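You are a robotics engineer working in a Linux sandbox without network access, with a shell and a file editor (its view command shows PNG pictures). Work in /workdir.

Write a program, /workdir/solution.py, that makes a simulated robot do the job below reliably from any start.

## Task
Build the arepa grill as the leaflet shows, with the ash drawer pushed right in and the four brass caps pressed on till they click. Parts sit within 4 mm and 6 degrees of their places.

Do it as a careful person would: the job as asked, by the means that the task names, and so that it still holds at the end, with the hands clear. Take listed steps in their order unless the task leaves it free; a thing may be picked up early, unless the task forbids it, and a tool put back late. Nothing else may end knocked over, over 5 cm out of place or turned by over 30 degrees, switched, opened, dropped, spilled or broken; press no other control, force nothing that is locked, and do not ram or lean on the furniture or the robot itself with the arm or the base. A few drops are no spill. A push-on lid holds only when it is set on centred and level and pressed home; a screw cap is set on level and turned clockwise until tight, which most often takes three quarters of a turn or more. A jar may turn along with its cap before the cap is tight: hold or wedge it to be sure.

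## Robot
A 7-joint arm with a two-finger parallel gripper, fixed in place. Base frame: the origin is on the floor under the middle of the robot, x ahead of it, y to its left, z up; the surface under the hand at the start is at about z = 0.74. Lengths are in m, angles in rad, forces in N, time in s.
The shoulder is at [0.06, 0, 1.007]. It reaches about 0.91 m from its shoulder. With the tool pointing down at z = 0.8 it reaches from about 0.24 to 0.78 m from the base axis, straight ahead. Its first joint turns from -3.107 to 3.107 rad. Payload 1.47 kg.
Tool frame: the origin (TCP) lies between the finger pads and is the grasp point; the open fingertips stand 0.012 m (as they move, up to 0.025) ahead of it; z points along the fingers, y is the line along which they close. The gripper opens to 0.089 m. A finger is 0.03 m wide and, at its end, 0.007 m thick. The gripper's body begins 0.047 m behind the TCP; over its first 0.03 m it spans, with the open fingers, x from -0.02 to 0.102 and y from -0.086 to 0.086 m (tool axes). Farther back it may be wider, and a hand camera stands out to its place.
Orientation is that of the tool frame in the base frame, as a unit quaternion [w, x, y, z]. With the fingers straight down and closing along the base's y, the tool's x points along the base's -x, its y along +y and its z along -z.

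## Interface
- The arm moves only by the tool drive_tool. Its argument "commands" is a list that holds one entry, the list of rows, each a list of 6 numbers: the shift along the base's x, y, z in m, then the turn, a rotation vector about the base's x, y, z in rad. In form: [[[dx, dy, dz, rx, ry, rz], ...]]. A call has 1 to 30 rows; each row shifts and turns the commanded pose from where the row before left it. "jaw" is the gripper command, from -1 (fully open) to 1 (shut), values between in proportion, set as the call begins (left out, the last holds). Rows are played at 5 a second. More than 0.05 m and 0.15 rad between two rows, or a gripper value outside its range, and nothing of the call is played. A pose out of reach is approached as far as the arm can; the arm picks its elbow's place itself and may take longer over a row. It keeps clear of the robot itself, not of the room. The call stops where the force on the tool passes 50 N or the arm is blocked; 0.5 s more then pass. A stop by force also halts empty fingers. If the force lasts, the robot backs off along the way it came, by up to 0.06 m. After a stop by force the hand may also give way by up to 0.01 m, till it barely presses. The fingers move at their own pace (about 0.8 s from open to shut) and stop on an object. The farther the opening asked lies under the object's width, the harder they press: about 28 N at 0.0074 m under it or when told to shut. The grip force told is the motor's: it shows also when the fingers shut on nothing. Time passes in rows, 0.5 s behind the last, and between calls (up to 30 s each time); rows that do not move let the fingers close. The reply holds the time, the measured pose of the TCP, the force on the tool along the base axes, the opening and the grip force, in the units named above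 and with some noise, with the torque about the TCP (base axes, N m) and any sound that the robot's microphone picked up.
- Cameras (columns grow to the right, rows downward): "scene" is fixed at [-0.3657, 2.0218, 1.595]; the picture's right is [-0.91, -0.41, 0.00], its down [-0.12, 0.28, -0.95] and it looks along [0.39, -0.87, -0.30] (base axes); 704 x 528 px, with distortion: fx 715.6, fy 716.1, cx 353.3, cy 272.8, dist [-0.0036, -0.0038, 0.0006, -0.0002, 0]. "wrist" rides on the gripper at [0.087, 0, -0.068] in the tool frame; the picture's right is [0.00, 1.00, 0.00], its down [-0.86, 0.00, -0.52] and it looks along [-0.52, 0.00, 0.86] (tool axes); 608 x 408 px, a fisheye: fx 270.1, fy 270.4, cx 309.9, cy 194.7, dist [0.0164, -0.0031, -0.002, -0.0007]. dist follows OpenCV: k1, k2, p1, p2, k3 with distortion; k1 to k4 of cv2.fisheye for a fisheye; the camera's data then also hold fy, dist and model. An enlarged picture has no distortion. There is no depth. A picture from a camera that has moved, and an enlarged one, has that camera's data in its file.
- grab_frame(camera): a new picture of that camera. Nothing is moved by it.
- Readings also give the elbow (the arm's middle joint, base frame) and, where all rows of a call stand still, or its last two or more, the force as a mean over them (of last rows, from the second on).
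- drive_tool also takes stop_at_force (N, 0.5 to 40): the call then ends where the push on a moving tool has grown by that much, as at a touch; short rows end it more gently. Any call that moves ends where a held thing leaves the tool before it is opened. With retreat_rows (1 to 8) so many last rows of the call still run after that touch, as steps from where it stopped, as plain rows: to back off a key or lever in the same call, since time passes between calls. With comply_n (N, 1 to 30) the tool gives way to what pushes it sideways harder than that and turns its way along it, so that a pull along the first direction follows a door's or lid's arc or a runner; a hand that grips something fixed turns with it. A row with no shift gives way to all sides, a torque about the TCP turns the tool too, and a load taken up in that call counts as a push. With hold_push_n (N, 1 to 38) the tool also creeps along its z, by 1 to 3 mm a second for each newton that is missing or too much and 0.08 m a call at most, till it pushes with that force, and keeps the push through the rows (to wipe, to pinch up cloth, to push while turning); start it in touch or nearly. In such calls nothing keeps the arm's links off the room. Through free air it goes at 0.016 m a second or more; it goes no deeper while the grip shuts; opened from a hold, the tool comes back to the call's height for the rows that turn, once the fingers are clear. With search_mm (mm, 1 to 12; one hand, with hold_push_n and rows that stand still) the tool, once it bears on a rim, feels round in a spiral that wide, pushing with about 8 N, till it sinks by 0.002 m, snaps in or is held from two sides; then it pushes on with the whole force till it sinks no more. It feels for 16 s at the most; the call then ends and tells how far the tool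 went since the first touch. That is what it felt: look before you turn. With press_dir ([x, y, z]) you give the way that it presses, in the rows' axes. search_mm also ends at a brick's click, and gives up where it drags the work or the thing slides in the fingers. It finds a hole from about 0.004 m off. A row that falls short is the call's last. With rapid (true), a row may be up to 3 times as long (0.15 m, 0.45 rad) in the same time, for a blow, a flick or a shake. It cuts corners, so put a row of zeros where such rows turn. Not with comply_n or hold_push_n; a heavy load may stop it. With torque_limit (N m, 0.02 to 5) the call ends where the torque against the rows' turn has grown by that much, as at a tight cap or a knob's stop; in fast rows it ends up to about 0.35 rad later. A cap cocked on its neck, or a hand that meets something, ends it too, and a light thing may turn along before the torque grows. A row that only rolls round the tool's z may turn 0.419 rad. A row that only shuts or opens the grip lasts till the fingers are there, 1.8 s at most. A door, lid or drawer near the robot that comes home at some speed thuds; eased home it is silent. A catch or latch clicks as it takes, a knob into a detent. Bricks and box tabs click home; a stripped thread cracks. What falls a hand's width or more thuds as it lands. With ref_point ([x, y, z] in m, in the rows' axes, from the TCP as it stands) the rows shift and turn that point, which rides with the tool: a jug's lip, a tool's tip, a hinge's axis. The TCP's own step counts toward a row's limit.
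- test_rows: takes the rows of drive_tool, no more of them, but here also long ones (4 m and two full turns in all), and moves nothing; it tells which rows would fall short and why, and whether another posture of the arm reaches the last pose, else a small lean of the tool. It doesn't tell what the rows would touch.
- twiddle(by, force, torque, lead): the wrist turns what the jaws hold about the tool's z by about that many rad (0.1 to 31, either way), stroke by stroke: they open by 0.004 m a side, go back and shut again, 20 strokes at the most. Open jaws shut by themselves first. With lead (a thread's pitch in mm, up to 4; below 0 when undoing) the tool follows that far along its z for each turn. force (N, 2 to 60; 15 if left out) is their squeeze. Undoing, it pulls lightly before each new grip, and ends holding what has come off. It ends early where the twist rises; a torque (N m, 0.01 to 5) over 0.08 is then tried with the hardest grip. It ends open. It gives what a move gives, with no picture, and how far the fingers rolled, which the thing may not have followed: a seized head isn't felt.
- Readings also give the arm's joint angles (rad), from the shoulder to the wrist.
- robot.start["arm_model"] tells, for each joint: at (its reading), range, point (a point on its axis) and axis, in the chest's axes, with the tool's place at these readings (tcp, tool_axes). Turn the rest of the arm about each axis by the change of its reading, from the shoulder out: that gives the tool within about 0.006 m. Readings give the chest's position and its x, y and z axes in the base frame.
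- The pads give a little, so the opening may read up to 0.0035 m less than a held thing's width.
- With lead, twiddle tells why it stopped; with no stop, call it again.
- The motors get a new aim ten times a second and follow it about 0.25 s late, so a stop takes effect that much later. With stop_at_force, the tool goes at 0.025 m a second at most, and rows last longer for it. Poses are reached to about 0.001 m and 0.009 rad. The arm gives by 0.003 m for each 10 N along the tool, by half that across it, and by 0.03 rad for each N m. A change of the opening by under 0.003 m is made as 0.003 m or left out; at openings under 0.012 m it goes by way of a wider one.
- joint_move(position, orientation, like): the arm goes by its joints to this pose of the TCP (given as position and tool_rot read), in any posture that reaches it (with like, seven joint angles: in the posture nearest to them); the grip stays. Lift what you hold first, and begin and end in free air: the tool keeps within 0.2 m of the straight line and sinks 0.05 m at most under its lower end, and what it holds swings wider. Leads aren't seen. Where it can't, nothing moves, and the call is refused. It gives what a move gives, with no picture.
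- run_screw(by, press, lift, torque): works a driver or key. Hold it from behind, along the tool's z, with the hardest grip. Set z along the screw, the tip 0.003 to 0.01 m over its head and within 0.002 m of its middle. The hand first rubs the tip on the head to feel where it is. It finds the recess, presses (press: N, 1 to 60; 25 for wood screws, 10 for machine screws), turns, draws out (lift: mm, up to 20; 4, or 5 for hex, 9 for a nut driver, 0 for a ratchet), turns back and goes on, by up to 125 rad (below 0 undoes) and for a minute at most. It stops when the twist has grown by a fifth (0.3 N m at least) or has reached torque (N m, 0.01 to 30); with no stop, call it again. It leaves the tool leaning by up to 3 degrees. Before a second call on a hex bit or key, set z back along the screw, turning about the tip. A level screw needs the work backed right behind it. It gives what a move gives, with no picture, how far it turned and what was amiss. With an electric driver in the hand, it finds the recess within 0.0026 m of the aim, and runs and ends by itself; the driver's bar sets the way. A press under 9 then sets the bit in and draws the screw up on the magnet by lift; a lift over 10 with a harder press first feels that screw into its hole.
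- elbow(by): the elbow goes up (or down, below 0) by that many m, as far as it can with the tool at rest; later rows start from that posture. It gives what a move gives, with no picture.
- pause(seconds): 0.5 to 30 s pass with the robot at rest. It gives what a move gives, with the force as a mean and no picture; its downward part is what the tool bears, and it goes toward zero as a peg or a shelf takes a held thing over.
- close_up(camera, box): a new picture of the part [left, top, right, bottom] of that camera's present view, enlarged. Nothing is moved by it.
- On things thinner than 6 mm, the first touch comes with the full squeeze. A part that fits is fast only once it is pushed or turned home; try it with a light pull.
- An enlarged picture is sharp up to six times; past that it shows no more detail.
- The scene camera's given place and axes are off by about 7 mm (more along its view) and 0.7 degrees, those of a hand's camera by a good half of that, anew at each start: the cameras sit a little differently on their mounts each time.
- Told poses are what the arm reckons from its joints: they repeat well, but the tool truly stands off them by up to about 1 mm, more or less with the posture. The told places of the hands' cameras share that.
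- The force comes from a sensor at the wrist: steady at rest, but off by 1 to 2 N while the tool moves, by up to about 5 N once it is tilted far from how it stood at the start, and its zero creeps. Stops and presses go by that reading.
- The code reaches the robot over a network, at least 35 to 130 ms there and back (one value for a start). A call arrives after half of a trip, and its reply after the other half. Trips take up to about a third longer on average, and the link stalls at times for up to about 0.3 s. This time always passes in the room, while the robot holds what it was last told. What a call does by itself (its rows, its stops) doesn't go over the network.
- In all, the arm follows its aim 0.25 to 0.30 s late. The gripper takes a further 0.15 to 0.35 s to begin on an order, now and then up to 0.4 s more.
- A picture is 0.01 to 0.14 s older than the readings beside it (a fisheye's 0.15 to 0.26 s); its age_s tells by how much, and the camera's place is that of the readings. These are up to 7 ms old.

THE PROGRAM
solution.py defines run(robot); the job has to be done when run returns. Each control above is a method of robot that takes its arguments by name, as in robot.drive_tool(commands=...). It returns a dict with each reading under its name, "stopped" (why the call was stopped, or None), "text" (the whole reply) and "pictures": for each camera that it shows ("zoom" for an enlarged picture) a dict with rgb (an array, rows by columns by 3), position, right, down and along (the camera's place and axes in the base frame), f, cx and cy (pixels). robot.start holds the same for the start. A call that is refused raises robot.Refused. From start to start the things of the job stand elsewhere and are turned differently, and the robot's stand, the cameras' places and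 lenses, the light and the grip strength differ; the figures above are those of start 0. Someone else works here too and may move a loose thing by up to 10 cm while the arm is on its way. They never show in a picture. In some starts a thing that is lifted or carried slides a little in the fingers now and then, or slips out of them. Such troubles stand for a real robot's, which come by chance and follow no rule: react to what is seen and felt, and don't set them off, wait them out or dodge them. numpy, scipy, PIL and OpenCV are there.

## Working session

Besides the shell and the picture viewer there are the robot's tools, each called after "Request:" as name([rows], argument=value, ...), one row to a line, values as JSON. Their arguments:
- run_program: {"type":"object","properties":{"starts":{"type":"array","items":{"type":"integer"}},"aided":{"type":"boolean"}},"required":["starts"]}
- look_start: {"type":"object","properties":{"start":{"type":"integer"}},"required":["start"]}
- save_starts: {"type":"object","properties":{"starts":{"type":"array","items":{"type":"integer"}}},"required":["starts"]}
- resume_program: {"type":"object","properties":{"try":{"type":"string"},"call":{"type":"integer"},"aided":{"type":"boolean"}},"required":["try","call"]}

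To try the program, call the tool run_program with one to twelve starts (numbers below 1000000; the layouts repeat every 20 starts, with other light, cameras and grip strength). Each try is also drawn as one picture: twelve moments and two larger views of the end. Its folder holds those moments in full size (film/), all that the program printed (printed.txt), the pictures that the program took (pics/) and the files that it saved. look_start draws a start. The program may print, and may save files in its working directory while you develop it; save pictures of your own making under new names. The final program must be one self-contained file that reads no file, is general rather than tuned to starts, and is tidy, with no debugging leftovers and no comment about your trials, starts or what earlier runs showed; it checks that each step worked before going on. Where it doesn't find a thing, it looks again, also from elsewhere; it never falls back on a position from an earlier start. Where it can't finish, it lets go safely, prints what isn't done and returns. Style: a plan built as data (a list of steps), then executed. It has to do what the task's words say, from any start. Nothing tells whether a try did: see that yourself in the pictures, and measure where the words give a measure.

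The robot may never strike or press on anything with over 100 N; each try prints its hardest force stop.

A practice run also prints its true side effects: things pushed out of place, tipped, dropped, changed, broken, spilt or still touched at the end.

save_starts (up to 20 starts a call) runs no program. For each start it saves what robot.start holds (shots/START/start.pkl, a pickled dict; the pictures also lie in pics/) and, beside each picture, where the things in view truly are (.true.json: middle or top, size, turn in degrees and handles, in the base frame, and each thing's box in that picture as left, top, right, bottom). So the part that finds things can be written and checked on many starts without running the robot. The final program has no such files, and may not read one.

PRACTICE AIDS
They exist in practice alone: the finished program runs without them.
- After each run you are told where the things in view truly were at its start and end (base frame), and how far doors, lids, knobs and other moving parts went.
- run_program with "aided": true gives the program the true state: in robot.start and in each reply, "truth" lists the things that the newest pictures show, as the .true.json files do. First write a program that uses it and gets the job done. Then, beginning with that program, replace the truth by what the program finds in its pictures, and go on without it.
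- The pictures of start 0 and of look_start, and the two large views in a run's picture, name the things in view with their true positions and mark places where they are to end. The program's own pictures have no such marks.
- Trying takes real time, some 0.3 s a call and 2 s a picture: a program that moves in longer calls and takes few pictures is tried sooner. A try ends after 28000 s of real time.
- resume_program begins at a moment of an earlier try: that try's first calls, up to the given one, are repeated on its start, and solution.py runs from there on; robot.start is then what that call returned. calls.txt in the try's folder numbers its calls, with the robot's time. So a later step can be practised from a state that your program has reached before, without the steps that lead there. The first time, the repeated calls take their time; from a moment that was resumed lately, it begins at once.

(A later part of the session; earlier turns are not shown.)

```bash
cd /workdir && sed -n 1,177p src/10_geom.py; grep -n 'def tint' -A6 src/*.py; grep -n 'def hidden_by' -A14 src/*.py
```

```text
"""Builds the arepa grill.

The hand camera surveys the bench, and solid models of the kit's parts are fitted to the edges in
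its pictures. The steps of the leaflet are listed in PLAN; each is carried out, checked by sight or
by feel, and tried again where the check fails. Poses are 4 x 4 matrices, lengths are in metres,
except in the parts' models, which are written in millimetres.
"""
import itertools
from collections import Counter, namedtuple
from contextlib import suppress
from functools import lru_cache

import cv2
import numpy as np
from scipy import ndimage, optimize, sparse
from scipy.sparse import csgraph
from scipy.spatial import ConvexHull, cKDTree
from scipy.spatial.transform import Rotation

MM = 0.001
DEG = np.pi / 180


# ---------------------------------------------------------------------------------------- poses

def shift(x=0.0, y=0.0, z=0.0):
    pose = np.eye(4)
    pose[:3, 3] = x, y, z
    return pose


def turn(x=0.0, y=0.0, z=0.0):
    pose = np.eye(4)
    pose[:3, :3] = cv2.Rodrigues(np.array([x, y, z], float))[0]
    return pose


def twist(six):
    return shift(*six[:3]) @ turn(*six[3:6])


def flat(x, y, z, yaw):
    return shift(x, y, z) @ turn(z=yaw)


def inv(pose):
    return np.linalg.inv(pose)


def apply(pose, points):
    return np.asarray(points, float) @ pose[:3, :3].T + pose[:3, 3]


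def wrap(angle, period=2 * np.pi):
    return (angle + period / 2) % period - period / 2


def yaw_of(pose):
    return np.arctan2(pose[1, 0], pose[0, 0])


def tilt_of(pose):
    return np.arccos(np.clip(pose[2, 2], -1, 1))


def unit(vectors):
    return vectors / np.maximum(np.linalg.norm(vectors, axis=-1, keepdims=True), 1e-12)


def step_between(start, end):
    """The shift and the turn, along the base's axes, that lead from one pose to another."""
    spin = Rotation.from_matrix(end[:3, :3] @ start[:3, :3].T).as_rotvec()
    return np.r_[end[:3, 3] - start[:3, 3], spin]


def stepped(pose, step):
    moved = turn(*step[3:]) @ pose
    moved[:3, 3] = pose[:3, 3] + step[:3]
    return moved


def apart(one, other):
    """The distance and the angle between two poses."""
    step = step_between(one, other)
    return np.linalg.norm(step[:3]), np.linalg.norm(step[3:])


# --------------------------------------------------------------------------------------- solids

def box(x, y, z):
    """The corners of a box; each side is a (from, to) pair or a half width."""
    spans = [(-side, side) if np.isscalar(side) else side for side in (x, y, z)]
    return np.array(list(itertools.product(*spans)), float)


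def lathe(*rings, sides=24):
    """The corners of a solid that is round about z; each ring is (radius, height)."""
    angles = np.arange(sides) * 2 * np.pi / sides
    return np.array([(r * np.cos(a), r * np.sin(a), z) for r, z in rings for a in angles])


def mirrored(solids, axes):
    for axis in axes:
        solids = solids + [s * np.where(np.arange(3) == "xyz".index(axis), -1, 1) for s in solids]
    return solids


class Shape:
    """A union of convex solids, each given by its corners in millimetres. The edges of the fillers are
    too regular or too shiny to go by in a picture; they only hide what lies behind them."""

    def __init__(self, solids, fillers=()):
        self.solids, self.traced = [solid * MM for solid in (*solids, *fillers)], len(solids)
        self.corners = np.vstack(self.solids)
        planes, edges, sides, creases, plain, self.first_plane = [], [], [], [], [], []
        first_corner = 0
        for number, solid in enumerate(self.solids):
            hull = ConvexHull(solid)
            same = np.abs(hull.equations[:, None] - hull.equations[None]).max(axis=2) < 1e-6
            kept, face = np.unique(same.argmax(axis=1), return_inverse=True)
            for i, k in itertools.product(range(len(face)), range(3)):
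                j = hull.neighbors[i, k]
                if i < j and face[i] != face[j]:
                    edges.append(first_corner + np.delete(hull.simplices[i], k))
                    sides.append((len(planes) + face[i], len(planes) + face[j]))
                    creases.append(hull.equations[i, :3] @ hull.equations[j, :3] < 0.9)
                    plain.append(number < self.traced)
            self.first_plane.append(len(planes))
            planes.extend(hull.equations[kept])
            first_corner += len(solid)
        self.planes, self.edges, self.sides, self.creases, self.plain = map(np.array, (planes, edges, sides, creases, plain))
        self.middle = (self.corners.min(axis=0) + self.corners.max(axis=0)) / 2
        self.radius = np.linalg.norm(self.corners - self.middle, axis=1).max()

    def beside(self, points, margin):
        """Which points lie within a margin of the shape's bounding box."""
        return (np.abs(points - self.middle) < np.ptp(self.corners, axis=0) / 2 + margin).all(axis=1)

    def distance(self, points):
        """About how far each point lies outside the shape; below zero inside it."""
        heights = points @ self.planes[:, :3].T + self.planes[:, 3]
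        return np.maximum.reduceat(heights, self.first_plane, axis=1).min(axis=1)

    @lru_cache(maxsize=64)
    def skin(self, spacing):
        """Points spread over the shape's surface."""
        points = []
        for solid in self.solids:
            for a, b, c in solid[ConvexHull(solid).simplices]:
                n = int(max(np.linalg.norm([b - a, c - b, a - c], axis=1)) / spacing) + 1
                points += [(i * a + j * b + (n - i - j) * c) / n for i in range(n + 1) for j in range(n + 1 - i)]
        points = np.array(points)
        return points[np.unique(np.floor(points / spacing), axis=0, return_index=True)[1]]

    def cast(self, eye, rays):
        """How far each unit ray from the eye runs to the shape, and the normal that it meets."""
        depth, normal = np.full(len(rays), np.inf), np.zeros((len(rays), 3))
        near = np.flatnonzero(np.linalg.norm(np.cross(rays, self.middle - eye), axis=1) < self.radius)
        if len(near):
            slope = rays[near] @ self.planes[:, :3].T
            slope[np.abs(slope) < 1e-12] = 1e-12
            run = -(self.planes[:, :3] @ eye + self.planes[:, 3]) / slope
            inward = np.where(slope < 0, run, -np.inf)
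            enter = np.maximum.reduceat(inward, self.first_plane, axis=1)
            leave = np.minimum.reduceat(np.where(slope > 0, run, np.inf), self.first_plane, axis=1)
            depth[near] = np.where((enter < leave) & (enter > 0), enter, np.inf).min(axis=1)
            normal[near] = self.planes[(inward == depth[near, None]).argmax(axis=1), :3]
        return depth, normal

    def edge_samples(self, eye, spacing, fillers):
        """Places along the outlines and creases that face the eye: edge numbers and fractions."""
        facing = (self.planes[:, :3] @ eye + self.planes[:, 3] > 0)[self.sides]
        chosen = np.flatnonzero(((facing[:, 0] != facing[:, 1]) | (facing.all(axis=1) & self.creases)) & (self.plain | fillers))
        ends = self.corners[self.edges[chosen]]
        counts = np.round(np.linalg.norm(ends[:, 1] - ends[:, 0], axis=1) / spacing + 0.25).astype(int)
        fractions = [(np.arange(n) + 0.5) / max(n, 1) for n in counts]
        return np.repeat(chosen, counts), np.concatenate(fractions)
src/35_bench.py:59:def tint(colours, one, other):
src/35_bench.py-60-    return np.log((colours[..., one] + 6) / (colours[..., other] + 6))
src/35_bench.py-61-
src/35_bench.py-62-
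src/35_bench.py-63-def top_view(view, height, hiders=()):
src/35_bench.py-64-    """A view's colours on a level plane, and how near it was to each cell (zero where it didn't see)."""
src/35_bench.py-65-    points = np.dstack([GRID, np.full(GRID.shape[:2], height)])
src/35_bench.py:41:def hidden_by(view, things):
src/35_bench.py-42-    """The pixels of a view that the (shape, pose) things cover."""
src/35_bench.py-43-    mask = np.zeros(view.rgb.shape[:2], bool)
src/35_bench.py-44-    for shape, pose in things:
src/35_bench.py-45-        for solid in shape.solids:
src/35_bench.py-46-            points = np.vstack([solid] + [(solid + corner) / 2 for corner in solid[:16]])
src/35_bench.py-47-            pixels = np.clip(view.project(apply(pose, points)), -2000, 2000)
src/35_bench.py-48-            mask |= filled(mask.shape, np.rint(pixels[:, ::-1]))
src/35_bench.py-49-    return mask
src/35_bench.py-50-
src/35_bench.py-51-
src/35_bench.py-52-def distance_from(mask):
src/35_bench.py-53-    """How far each cell lies from the mask; below zero within it."""
src/35_bench.py-54-    if not mask.any():
src/35_bench.py-55-        return np.ones(mask.shape)
```

```bash
cd /workdir; ls; wc -l src/*; cp -r src /tmp/src_ctx12
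```

```text
__pycache__
data
dev
mk.sh
mont.py
pics
runs
shots
show.py
solution.py
src
start0
   177 src/10_geom.py
   137 src/20_models.py
   222 src/30_vision.py
   151 src/35_bench.py
   195 src/37_search.py
   204 src/40_arm.py
   412 src/45_scene.py
   659 src/50_job.py
  2157 total
```

```bash
cd /workdir; cat src/10_geom.py src/20_models.py src/30_vision.py
```

```text
"""Builds the arepa grill.

The hand camera surveys the bench, and solid models of the kit's parts are fitted to the edges in
its pictures. The steps of the leaflet are listed in PLAN; each is carried out, checked by sight or
by feel, and tried again where the check fails. Poses are 4 x 4 matrices, lengths are in metres,
except in the parts' models, which are written in millimetres.
"""
import itertools
from collections import Counter, namedtuple
from contextlib import suppress
from functools import lru_cache

import cv2
import numpy as np
from scipy import ndimage, optimize, sparse
from scipy.sparse import csgraph
from scipy.spatial import ConvexHull, cKDTree
from scipy.spatial.transform import Rotation

MM = 0.001
DEG = np.pi / 180


# ---------------------------------------------------------------------------------------- poses

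def shift(x=0.0, y=0.0, z=0.0):
    pose = np.eye(4)
    pose[:3, 3] = x, y, z
    return pose


def turn(x=0.0, y=0.0, z=0.0):
    pose = np.eye(4)
    pose[:3, :3] = cv2.Rodrigues(np.array([x, y, z], float))[0]
    return pose


def twist(six):
    return shift(*six[:3]) @ turn(*six[3:6])


def flat(x, y, z, yaw):
    return shift(x, y, z) @ turn(z=yaw)


def inv(pose):
    return np.linalg.inv(pose)


def apply(pose, points):
    return np.asarray(points, float) @ pose[:3, :3].T + pose[:3, 3]


def wrap(angle, period=2 * np.pi):
    return (angle + period / 2) % period - period / 2


def yaw_of(pose):
    return np.arctan2(pose[1, 0], pose[0, 0])


def tilt_of(pose):
    return np.arccos(np.clip(pose[2, 2], -1, 1))


def unit(vectors):
    return vectors / np.maximum(np.linalg.norm(vectors, axis=-1, keepdims=True), 1e-12)


def step_between(start, end):
    """The shift and the turn, along the base's axes, that lead from one pose to another."""
    spin = Rotation.from_matrix(end[:3, :3] @ start[:3, :3].T).as_rotvec()
    return np.r_[end[:3, 3] - start[:3, 3], spin]


def stepped(pose, step):
    moved = turn(*step[3:]) @ pose
    moved[:3, 3] = pose[:3, 3] + step[:3]
    return moved


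def apart(one, other):
    """The distance and the angle between two poses."""
    step = step_between(one, other)
    return np.linalg.norm(step[:3]), np.linalg.norm(step[3:])


# --------------------------------------------------------------------------------------- solids

def box(x, y, z):
    """The corners of a box; each side is a (from, to) pair or a half width."""
    spans = [(-side, side) if np.isscalar(side) else side for side in (x, y, z)]
    return np.array(list(itertools.product(*spans)), float)


def lathe(*rings, sides=24):
    """The corners of a solid that is round about z; each ring is (radius, height)."""
    angles = np.arange(sides) * 2 * np.pi / sides
    return np.array([(r * np.cos(a), r * np.sin(a), z) for r, z in rings for a in angles])


def mirrored(solids, axes):
    for axis in axes:
        solids = solids + [s * np.where(np.arange(3) == "xyz".index(axis), -1, 1) for s in solids]
    return solids


class Shape:
    """A union of convex solids, each given by its corners in millimetres. The edges of the fillers are
    too regular or too shiny to go by in a picture; they only hide what lies behind them."""

    def __init__(self, solids, fillers=()):
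        self.solids, self.traced = [solid * MM for solid in (*solids, *fillers)], len(solids)
        self.corners = np.vstack(self.solids)
        planes, edges, sides, creases, plain, self.first_plane = [], [], [], [], [], []
        first_corner = 0
        for number, solid in enumerate(self.solids):
            hull = ConvexHull(solid)
            same = np.abs(hull.equations[:, None] - hull.equations[None]).max(axis=2) < 1e-6
            kept, face = np.unique(same.argmax(axis=1), return_inverse=True)
            for i, k in itertools.product(range(len(face)), range(3)):
                j = hull.neighbors[i, k]
                if i < j and face[i] != face[j]:
                    edges.append(first_corner + np.delete(hull.simplices[i], k))
                    sides.append((len(planes) + face[i], len(planes) + face[j]))
                    creases.append(hull.equations[i, :3] @ hull.equations[j, :3] < 0.9)
                    plain.append(number < self.traced)
            self.first_plane.append(len(planes))
            planes.extend(hull.equations[kept])
            first_corner += len(solid)
        self.planes, self.edges, self.sides, self.creases, self.plain = map(np.array, (planes, edges, sides, creases, plain))
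        self.middle = (self.corners.min(axis=0) + self.corners.max(axis=0)) / 2
        self.radius = np.linalg.norm(self.corners - self.middle, axis=1).max()

    def beside(self, points, margin):
        """Which points lie within a margin of the shape's bounding box."""
        return (np.abs(points - self.middle) < np.ptp(self.corners, axis=0) / 2 + margin).all(axis=1)

    def distance(self, points):
        """About how far each point lies outside the shape; below zero inside it."""
        heights = points @ self.planes[:, :3].T + self.planes[:, 3]
        return np.maximum.reduceat(heights, self.first_plane, axis=1).min(axis=1)

    @lru_cache(maxsize=64)
    def skin(self, spacing):
        """Points spread over the shape's surface."""
        points = []
        for solid in self.solids:
            for a, b, c in solid[ConvexHull(solid).simplices]:
                n = int(max(np.linalg.norm([b - a, c - b, a - c], axis=1)) / spacing) + 1
                points += [(i * a + j * b + (n - i - j) * c) / n for i in range(n + 1) for j in range(n + 1 - i)]
        points = np.array(points)
        return points[np.unique(np.floor(points / spacing), axis=0, return_index=True)[1]]

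    def cast(self, eye, rays):
        """How far each unit ray from the eye runs to the shape, and the normal that it meets."""
        depth, normal = np.full(len(rays), np.inf), np.zeros((len(rays), 3))
        near = np.flatnonzero(np.linalg.norm(np.cross(rays, self.middle - eye), axis=1) < self.radius)
        if len(near):
            slope = rays[near] @ self.planes[:, :3].T
            slope[np.abs(slope) < 1e-12] = 1e-12
            run = -(self.planes[:, :3] @ eye + self.planes[:, 3]) / slope
            inward = np.where(slope < 0, run, -np.inf)
            enter = np.maximum.reduceat(inward, self.first_plane, axis=1)
            leave = np.minimum.reduceat(np.where(slope > 0, run, np.inf), self.first_plane, axis=1)
            depth[near] = np.where((enter < leave) & (enter > 0), enter, np.inf).min(axis=1)
            normal[near] = self.planes[(inward == depth[near, None]).argmax(axis=1), :3]
        return depth, normal

    def edge_samples(self, eye, spacing, fillers):
        """Places along the outlines and creases that face the eye: edge numbers and fractions."""
        facing = (self.planes[:, :3] @ eye + self.planes[:, 3] > 0)[self.sides]
        chosen = np.flatnonzero(((facing[:, 0] != facing[:, 1]) | (facing.all(axis=1) & self.creases)) & (self.plain | fillers))
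        ends = self.corners[self.edges[chosen]]
        counts = np.round(np.linalg.norm(ends[:, 1] - ends[:, 0], axis=1) / spacing + 0.25).astype(int)
        fractions = [(np.arange(n) + 0.5) / max(n, 1) for n in counts]
        return np.repeat(chosen, counts), np.concatenate(fractions)

# ------------------------------------------------------------------- the kit, in millimetres

SOCKET_X, SOCKET_Y, SOCKET_TOP, PLATE_TOP, STOP_Y, RAIL_X = 105, 70, 34, 12, 65.5, 79.4
TENON, POST_TOP, PEG_TOP = 20, 115, 123
PANEL_TOP, NOTCH_FLOOR, LEDGE_TOP = 94, 84, 32
NOTCHES, CRADLES = [30 * k - 75 for k in range(6)], [28 * k - 70 for k in range(6)]
KNOB_Y, DRAWER_FRONT, DRAWER_BACK, DRAWER_RIM = -68, -45, 79, 16.9
CAP_TOP = 18
RACK_SOCKETS, POST_ROW, RACK_SLOTS = -124, (-81, -27, 27, 81), (-27.5, 26, 79.5, 129.5)


def base_solids():
    wall = np.vstack([box(11, (7, 11), (PLATE_TOP, 32.5)), box(11, (8.4, 11), (32.5, SOCKET_TOP))])
    socket = [apply(flat(SOCKET_X, SOCKET_Y, 0, k * 90 * DEG), wall) for k in range(4)]
    rail = np.vstack([box((RAIL_X - 3.6, RAIL_X + 3.6), (-70, 62), (PLATE_TOP, 20)), box((82, 83), (-87, -70), (PLATE_TOP, 20))])
    stop = box(60, (STOP_Y - 2.5, STOP_Y + 2.5), (PLATE_TOP, 22))
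    return [box(124.8, 89.7, (8, PLATE_TOP)), stop, *mirrored([rail], "x"), *mirrored(socket, "xy")]


def post_solids():
    rib = np.vstack([box((2, 11), (2, 11), (TENON, 110)), box((4.2, 11), (4.2, 11), (110, POST_TOP))])
    peg = lathe((4, POST_TOP), (4, PEG_TOP - 1), (3, PEG_TOP), sides=16)
    return [*mirrored([rib], "xy"), box(4, 4, (TENON, POST_TOP)), box(6.7, 6.7, (0, TENON)), peg]


def sheet_solid(half_length, top):
    return np.vstack([box(half_length - 3, 1.5, (0, 3)), box(half_length, 1.5, (3, top))])


def side_solids():
    feet = np.r_[-99.5, np.add.outer(NOTCHES, [-5.5, 5.5]).ravel(), 99.5].reshape(-1, 2)
    tops = np.r_[-99.5, np.add.outer(NOTCHES, [-7.2, 7.2]).ravel(), 99.5].reshape(-1, 2)
    teeth = [np.vstack([box(tuple(foot), 1.5, (NOTCH_FLOOR, 91.5)), box(tuple(top), 1.5, (91.5, PANEL_TOP))])
             for foot, top in zip(feet, tops)]
    return [sheet_solid(99.5, NOTCH_FLOOR), *teeth]


def drawer_solids():
    length, wall = (DRAWER_FRONT, DRAWER_BACK), (3, DRAWER_RIM)
    walls = [box(74.8, (DRAWER_FRONT + 0.2, DRAWER_FRONT + 2.8), wall), box(74.8, (DRAWER_BACK - 2.8, DRAWER_BACK - 0.2), wall),
             *mirrored([box((72.2, 74.8), (DRAWER_FRONT + 0.2, DRAWER_BACK - 0.2), wall)], "x")]
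    knob = np.vstack([box(15 - x, 11 - y, 8.7 - z) for x, y, z in ((0, 3, 3), (3, 0, 3), (3, 3, 0), (1.2, 1.2, 1.2))])
    return [*walls, box(75, length, (0, 3)), knob + (0, KNOB_Y, 10.3), box(4, (-58, DRAWER_FRONT), (7, 13))]


def grate_solids():
    frame = [*mirrored([box((99, 101.8), 56, (0, 20.5))], "x"), *mirrored([box(101.8, (53, 56), (0, 20.5))], "y")]
    return [*frame, box(5.8, 53, (37.5, 43)), *mirrored([box(5.8, (50, 53), (0, 40))], "y")]


def bar_solids():
    rod = lathe((4.2, -79.9), (5.03, -79.1), (5.03, 79.1), (4.2, 79.9))
    collar = lathe((5, 73.3), (7.5, 75.4), (7.5, 77.2), sides=16)
    return [solid[:, [0, 2, 1]] for solid in (rod, *mirrored([collar], "z"))]


def holder_solids():
    spans = np.r_[-84, np.add.outer(CRADLES, [-5.8, 5.8]).ravel(), 84].reshape(-1, 2)
    return [box(87.5, 67.5, (0, 10)), *mirrored([box(tuple(span), (39.8, 49.6), (10, 26)) for span in spans], "y")]


def rack_fittings():
    sockets = [apply(flat(RACK_SOCKETS, y, 0, k * 90 * DEG), box(14, (8.3, 14), (10, 32.5))) for y in POST_ROW for k in range(4)]
    slots = [block + (x, 5.5, 0) for x, middle in zip(RACK_SLOTS, (45.5, 45.5, 70.5, 70.5))
             for block in mirrored([box((2, 8.5), (middle - 11, middle + 11), (10, 27))], "xy")]
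    return sockets + slots


def cap_solids():
    dome = [(19.33 * np.sin(a), 19.33 * np.cos(a) - 1.33) for a in np.linspace(46.4, 6, 4) * DEG]
    return [lathe((14, 0), *dome, sides=20), lathe((4.2, -0.1), (4.2, 1), sides=8)]


SHAPES = {
    "base": Shape(base_solids()),
    "post": Shape(post_solids()),
    "side panel": Shape(side_solids()),
    "end panel": Shape([sheet_solid(64.5, PANEL_TOP), box(40, 9.3, (LEDGE_TOP - 3, LEDGE_TOP))]),
    "drawer": Shape(drawer_solids()),
    "grate": Shape(grate_solids(), [box((14 * k - 3.1, 14 * k + 3.1), 56, (0, 2.5)) for k in range(-6, 7)]),
    "bar": Shape(bar_solids()),
    "cap": Shape(cap_solids()),
    "rack": Shape([box(154, 115, (0, 10))], rack_fittings()),
    "holder": Shape(holder_solids()),
}


def part_pose(x, y, z, yaw=0):
    return flat(x * MM, y * MM, z * MM, yaw * DEG)


# Where the parts stand in the rack and lie in the bar holder when the kit is unpacked.
PACKED = {
    "rack": [*(("post", part_pose(RACK_SOCKETS, y, 12)) for y in POST_ROW),
             *((name, part_pose(x, 6, 10, 90)) for name, x in zip(["end panel"] * 2 + ["side panel"] * 2, RACK_SLOTS))],
    "holder": [("bar", part_pose(x, 0, 25)) for x in CRADLES],
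}

# The turns, in degrees, after which a thing has about the same outline.
LOOKALIKES = {"base": [0, 180], "rack": [0, 180], "holder": [0, 90]}

FINGER_REACH = ([0, 8, 31, 45, 67, 89], [24.5, 25, 25, 23.5, 19.5, 12])


def fingertip(opening):
    """How far the fingertips stand ahead of the TCP."""
    return np.interp(opening / MM, *FINGER_REACH) * MM


@lru_cache(maxsize=None)
def finger_shape(opening):
    """The fingers and the front of the gripper's body, in the tool's axes."""
    inner, tip = opening / MM / 2 - 0.3, fingertip(opening) / MM + 0.5
    pad = box(15.5, (inner, inner + 7.6), (tip - 42, tip))
    back = box(9.5, (inner + 6, inner + 14), (tip - 50, tip - 13))
    links = np.vstack([box(16, (inner + 4, inner + 19), (tip - 54, tip - 42)), box(17, (10, 54 + 0.7 * inner), (-55, -44))])
    return Shape(mirrored([pad, back, links], "y") + [box(21, 55, (-77, -47))])


@lru_cache(maxsize=None)
def hand_points(opening):
    """Points on the surface of the hand, and how much room each one needs, in the tool's axes."""
    rear = Shape([np.vstack([box(21, 55, (-77, -47)), lathe((40, -135))]), lathe((46, -230), (40, -135)),
                  box((-58, -36), 17, (-122, -80)), box((72, 106), 15, (-94, -56))])
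    points = np.vstack([finger_shape(opening).skin(4 * MM), rear.skin(8 * MM)])
    return points, np.interp(points[:, 2], [-45 * MM, -15 * MM], [5 * MM, 0])


def loaded_shape(name, load):
    """A thing's shape, with the (name, pose) parts that it carries."""
    solids, fillers = [], []
    for part, pose in [(name, np.eye(4)), *load]:
        traced = 0 if part == "bar" != name else SHAPES[part].traced
        placed = [apply(pose, solid) / MM for solid in SHAPES[part].solids]
        solids, fillers = solids + placed[:traced], fillers + placed[traced:]
    return Shape(solids, fillers)

# ------------------------------------------------------------------------------------- pictures

class View:
    """One picture, with its lens, its told place, and the (shape, pose) pairs of the hand in it."""

    def __init__(self, picture, hand_shapes, mount_error):
        self.rgb = np.asarray(picture["rgb"])
        self.focal = np.array([picture["f"], picture.get("fy", picture["f"])])
        self.centre = np.array([picture["cx"], picture["cy"]])
        self.fisheye = np.array(picture["dist"]) if picture.get("model") == "fisheye" else None
        self.told = shift(*picture["position"])
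        axes = np.column_stack([picture["right"], picture["down"], picture["along"]])
        self.told[:3, :3] = Rotation.from_matrix(axes).as_matrix()
        self.pose = self.told @ mount_error
        self.hand = hand_shapes
        smooth = cv2.GaussianBlur(self.rgb.astype(np.float32), (0, 0), 0.7)
        self.slopes = [cv2.Sobel(smooth, -1, *order, scale=1 / 8) for order in ((1, 0), (0, 1))]

    def lens(self, points):
        """The pixels of points that are given in the camera's axes."""
        if self.fisheye is None:
            return points[..., :2] / np.maximum(points[..., 2:], 1e-4) * self.focal + self.centre
        across = np.maximum(np.hypot(points[..., 0], points[..., 1]), 1e-12)
        angle = np.arctan2(across, points[..., 2])
        bent = angle * np.polyval(np.r_[self.fisheye[::-1], 1], np.minimum(angle, 1.4) ** 2)
        return points[..., :2] * (bent / across)[..., None] * self.focal + self.centre

    def project(self, points):
        return self.lens(apply(inv(self.pose), points))

    def shows(self, pixels, margin=4):
        size = np.array(self.rgb.shape[1::-1])
        inside = ((pixels > margin) & (pixels < size - 1 - margin)).all(axis=-1)
        if self.fisheye is not None:
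            inside &= np.linalg.norm(pixels - self.centre, axis=-1) < 0.47 * size[0]
        return inside

    def first_hits(self, rays, things):
        """Depth and normal where rays from the camera meet the hand or the (shape, pose) things."""
        depth, normal = np.full(len(rays), np.inf), np.zeros((len(rays), 3))
        for shape, pose in [*things, *self.hand]:
            far, facing = shape.cast(apply(inv(pose), self.pose[:3, 3]), rays @ pose[:3, :3])
            nearer = far < depth
            depth[nearer], normal[nearer] = far[nearer], facing[nearer] @ pose[:3, :3].T
        return depth, normal


def sample(image, pixels):
    """The image's values at an array of pixel places."""
    grid = pixels.reshape(len(pixels), -1, 2).astype(np.float32)
    values = cv2.remap(image, grid, None, cv2.INTER_LINEAR, borderMode=cv2.BORDER_REPLICATE)
    return values.reshape(pixels.shape[:-1] + image.shape[2:])


class Trace:
    """The edges of a posed shape that a view should show, and the picture's edges beside them."""

    PITCH = 9

    def __init__(self, view, shape, pose, others, fillers=False):
        self.view = view
        eye = view.pose[:3, 3]
        pixel = np.linalg.norm(apply(pose, shape.middle) - eye) / view.focal[0]
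        edge, fraction = shape.edge_samples(apply(inv(pose), eye), self.PITCH * pixel, fillers)
        ends = shape.corners[shape.edges[edge]]
        along = unit(ends[:, 1] - ends[:, 0]) @ pose[:3, :3].T
        local = ends[:, 0] + (ends[:, 1] - ends[:, 0]) * fraction[:, None]
        points = apply(pose, local)
        pixels = view.project(points)
        aside = np.cross(along, unit(points - eye))
        kept = np.flatnonzero(view.shows(pixels) & (np.linalg.norm(aside, axis=1) > 0.25))
        sight = points[kept] - eye
        distance = np.linalg.norm(sight, axis=1)
        (left, left_face), (right, right_face) = (
            view.first_hits(unit(sight + side * unit(aside[kept])), [(shape, pose), *others])
            for side in (-0.02 * MM, 0.02 * MM))
        unhidden = np.minimum(left, right) > distance - 0.5 * MM
        stands_out = np.maximum(left, right) > distance + 0.7 * MM
        kept = kept[unhidden & (stands_out | ((left_face * right_face).sum(axis=1) < 0.9))]
        self.edge, self.fraction = edge[kept], fraction[kept]
        self.local, self.along, self.pixels = local[kept], along[kept], pixels[kept]
        self.tangent = unit(view.project(points[kept] + 0.1 * MM * along[kept]) - self.pixels)
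        self.normal = self.tangent[:, ::-1] * [1, -1]

    def offsets(self, camera_from_shape):
        """How far each sample moves across its edge, in pixels, with the shape posed otherwise."""
        return ((self.view.lens(apply(camera_from_shape, self.local)) - self.pixels) * self.normal).sum(axis=1)

    def scan(self, reach):
        """For each sample and each offset up to reach: how surely, and just where, an edge runs."""
        across = np.arange(-reach, reach + 1)
        grid = (self.pixels[:, None, None] + across[:, None, None] * self.normal[:, None, None]
                + np.linspace(-4.5, 4.5, 7)[:, None] * self.tangent[:, None, None])
        slope_x, slope_y = (sample(slope, grid) for slope in self.view.slopes)
        cos, sin = self.normal.T.astype(np.float32)[:, :, None, None, None]
        power = ((cos * slope_x + sin * slope_y).mean(axis=2) ** 2).sum(axis=2)
        clutter = ((cos * slope_y - sin * slope_x) ** 2).mean(axis=2).sum(axis=2)
        clutter = ndimage.uniform_filter1d(clutter, 3, axis=1)
        size = np.sqrt(power)
        before, after = np.roll(size, 1, axis=1), np.roll(size, -1, axis=1)
        peak = (size > before) & (size >= after)
        peak[:, [0, -1]] = False
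        sure = peak * power / (power + 2 * clutter + 0.3)
        sure *= size / (ndimage.maximum_filter1d(size, 7, axis=1) + 1e-6)
        place = across + peak * 0.5 * (after - before) / np.maximum(2 * size - before - after, 1e-6)
        return sure ** 2, place


# support: the share of a shape's edges that the pictures bear out.
Fit = namedtuple("Fit", "pose support samples")
SEEN, PLAINLY_SEEN = 0.45, 0.72


def best_apart(places, merit, gap, count, pool):
    """The numbers of the best tries, without those whose place is within a gap of a better one's."""
    order = np.argsort(-merit)[:pool]
    places, left, chosen = places[order], np.ones(len(order), bool), []
    while left.any() and len(chosen) < count:
        chosen.append(left.argmax())
        left &= np.linalg.norm(places - places[chosen[-1]], axis=1) > gap
    return order[chosen]


def align(traces, placings, spread, search=True):
    """Finds the numbers that lay the traces on the pictures' edges.

    placings(numbers) gives each trace's shape in its camera's axes, and spread tells how far each
    number is expected to be off zero. Returns the numbers and, for each sample, how well an edge
    bears it out.
    """
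    free = np.flatnonzero(spread)
    basis = np.diag(spread)[free]

    def offsets(scaled):
        return np.concatenate([t.offsets(p) for t, p in zip(traces, placings(scaled @ basis))])

    rates = np.column_stack([offsets(0.01 * row) / 0.01 for row in np.eye(len(free))])
    swing = np.percentile(np.linalg.norm(rates, axis=1), 90)
    reach = int(np.clip(2.2 * swing + 4, 6, 70)) if search else 5
    sure, place = (np.vstack(part) for part in zip(*(t.scan(reach) for t in traces)))
    rows = np.arange(len(sure))
    best = np.zeros(len(free))
    if search:
        rng = np.random.default_rng(0)
        few = rows[::len(rows) // 500 + 1]
        seeds, width, in_pixels = best[None], 1.0, np.linalg.qr(rates, mode="r").T / np.sqrt(len(rates))
        while True:
            blur = max(1.0, width * swing / (9 if len(free) <= 3 else 5))
            bell = -np.arange(-3 * int(blur), 3 * int(blur) + 1) ** 2 / (2 * blur ** 2)
            field = np.exp(ndimage.grey_dilation(np.log(sure[few] + 1e-6), structure=bell[None]))
            field[:, [0, -1]] = 0
            tries = np.vstack([seeds, rng.choice(seeds, 2000) + width * rng.standard_normal((2000, len(free)))])
            columns = np.clip(np.rint(tries @ rates[few].T).astype(int) + reach, 0, 2 * reach)
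            merit = field[np.arange(len(few)), columns].mean(axis=1) * np.exp(-0.01 * (tries ** 2).sum(axis=1))
            seeds = tries[best_apart(tries @ in_pixels, merit, blur, 20, 600)]
            if width * swing < 1.5:
                break
            width *= 0.45
        best = seeds[0]
    for blur in (1.5, 1.2, 1.0, 0.8, 0.7, 0.7):
        miss = place - offsets(best)[:, None]
        pull = sure * np.exp(-miss ** 2 / (2 * blur ** 2))
        nearest = pull.argmax(axis=1)
        weight = pull[rows, nearest]
        stiffness = (rates.T * weight) @ rates + np.eye(len(free))
        best = best + np.linalg.solve(stiffness, rates.T @ (weight * miss[rows, nearest]) - best)
    borne = (sure * (np.abs(place - offsets(best)[:, None]) < 1.5)).max(axis=1)
    return best @ basis, np.minimum(borne / 0.4, 1)


def fit(shape, pose, views, spread, others=(), pivot=None, search=True):
    """Moves a shape, from the given pose, onto its edges in the views.

    spread gives the expected shifts and turns along the axes of pivot, a frame within the shape.
    """
    pivot = np.eye(4) if pivot is None else pivot
    borne = np.zeros(0)
    for scale in (1.0, 0.25, 0.0) if search else (0.0,):
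        traces = [t for t in (Trace(view, shape, pose, others) for view in views) if len(t.local)]
        if sum(len(t.local) for t in traces) < 8:
            return Fit(pose, 0.0, 0)

        def moved(numbers):
            return pose @ pivot @ twist(numbers) @ inv(pivot)

        numbers, borne = align(traces, lambda n: [inv(t.view.pose) @ moved(n) for t in traces],
                               np.asarray(spread) * (scale or 0.25), search=scale > 0)
        pose = moved(numbers)
    return Fit(pose, borne.mean(), len(borne))


def fit_mount(views, shape, pose):
    """How the camera truly sits on the hand, from views of one flat-lying thing from several sides.

    Returns the mount's error, the thing's pose, and how well the poorest view bears them out.
    """
    spread = np.r_[4 * MM, 4 * MM, 5 * MM, np.full(3, 0.4 * DEG), 8 * MM, 8 * MM, 1.5 * DEG]
    loose = np.r_[12 * MM, 12 * MM, 5 * MM, 0.4 * DEG, 0.4 * DEG, 2 * DEG]
    marks = [view.project(apply(fit(shape, pose, [view], loose).pose, shape.corners)) for view in views]
    error = np.eye(4)

    def corrected(numbers):
        return error @ twist(numbers), pose @ flat(*numbers[6:8], 0, numbers[8])

    def placings(numbers):
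        mount, place = corrected(numbers)
        return [inv(view.told @ mount) @ place for view in views]

    def misses(scaled):
        pixels = [view.lens(apply(placing, shape.corners)) for view, placing in zip(views, placings(scaled * spread))]
        return np.r_[0.3 * scaled, np.ravel(pixels) - np.ravel(marks)]

    error, pose = corrected(optimize.least_squares(misses, np.zeros(9), loss="soft_l1").x * spread)
    for _ in range(2):
        for view in views:
            view.pose = view.told @ error
        traces = [Trace(view, shape, pose, ()) for view in views]
        numbers, borne = align(traces, placings, 0.2 * spread)
        error, pose = corrected(numbers)
    shares = np.split(borne, np.cumsum([len(trace.local) for trace in traces])[:-1])
    return error, pose, min(share.mean() for share in shares)
```

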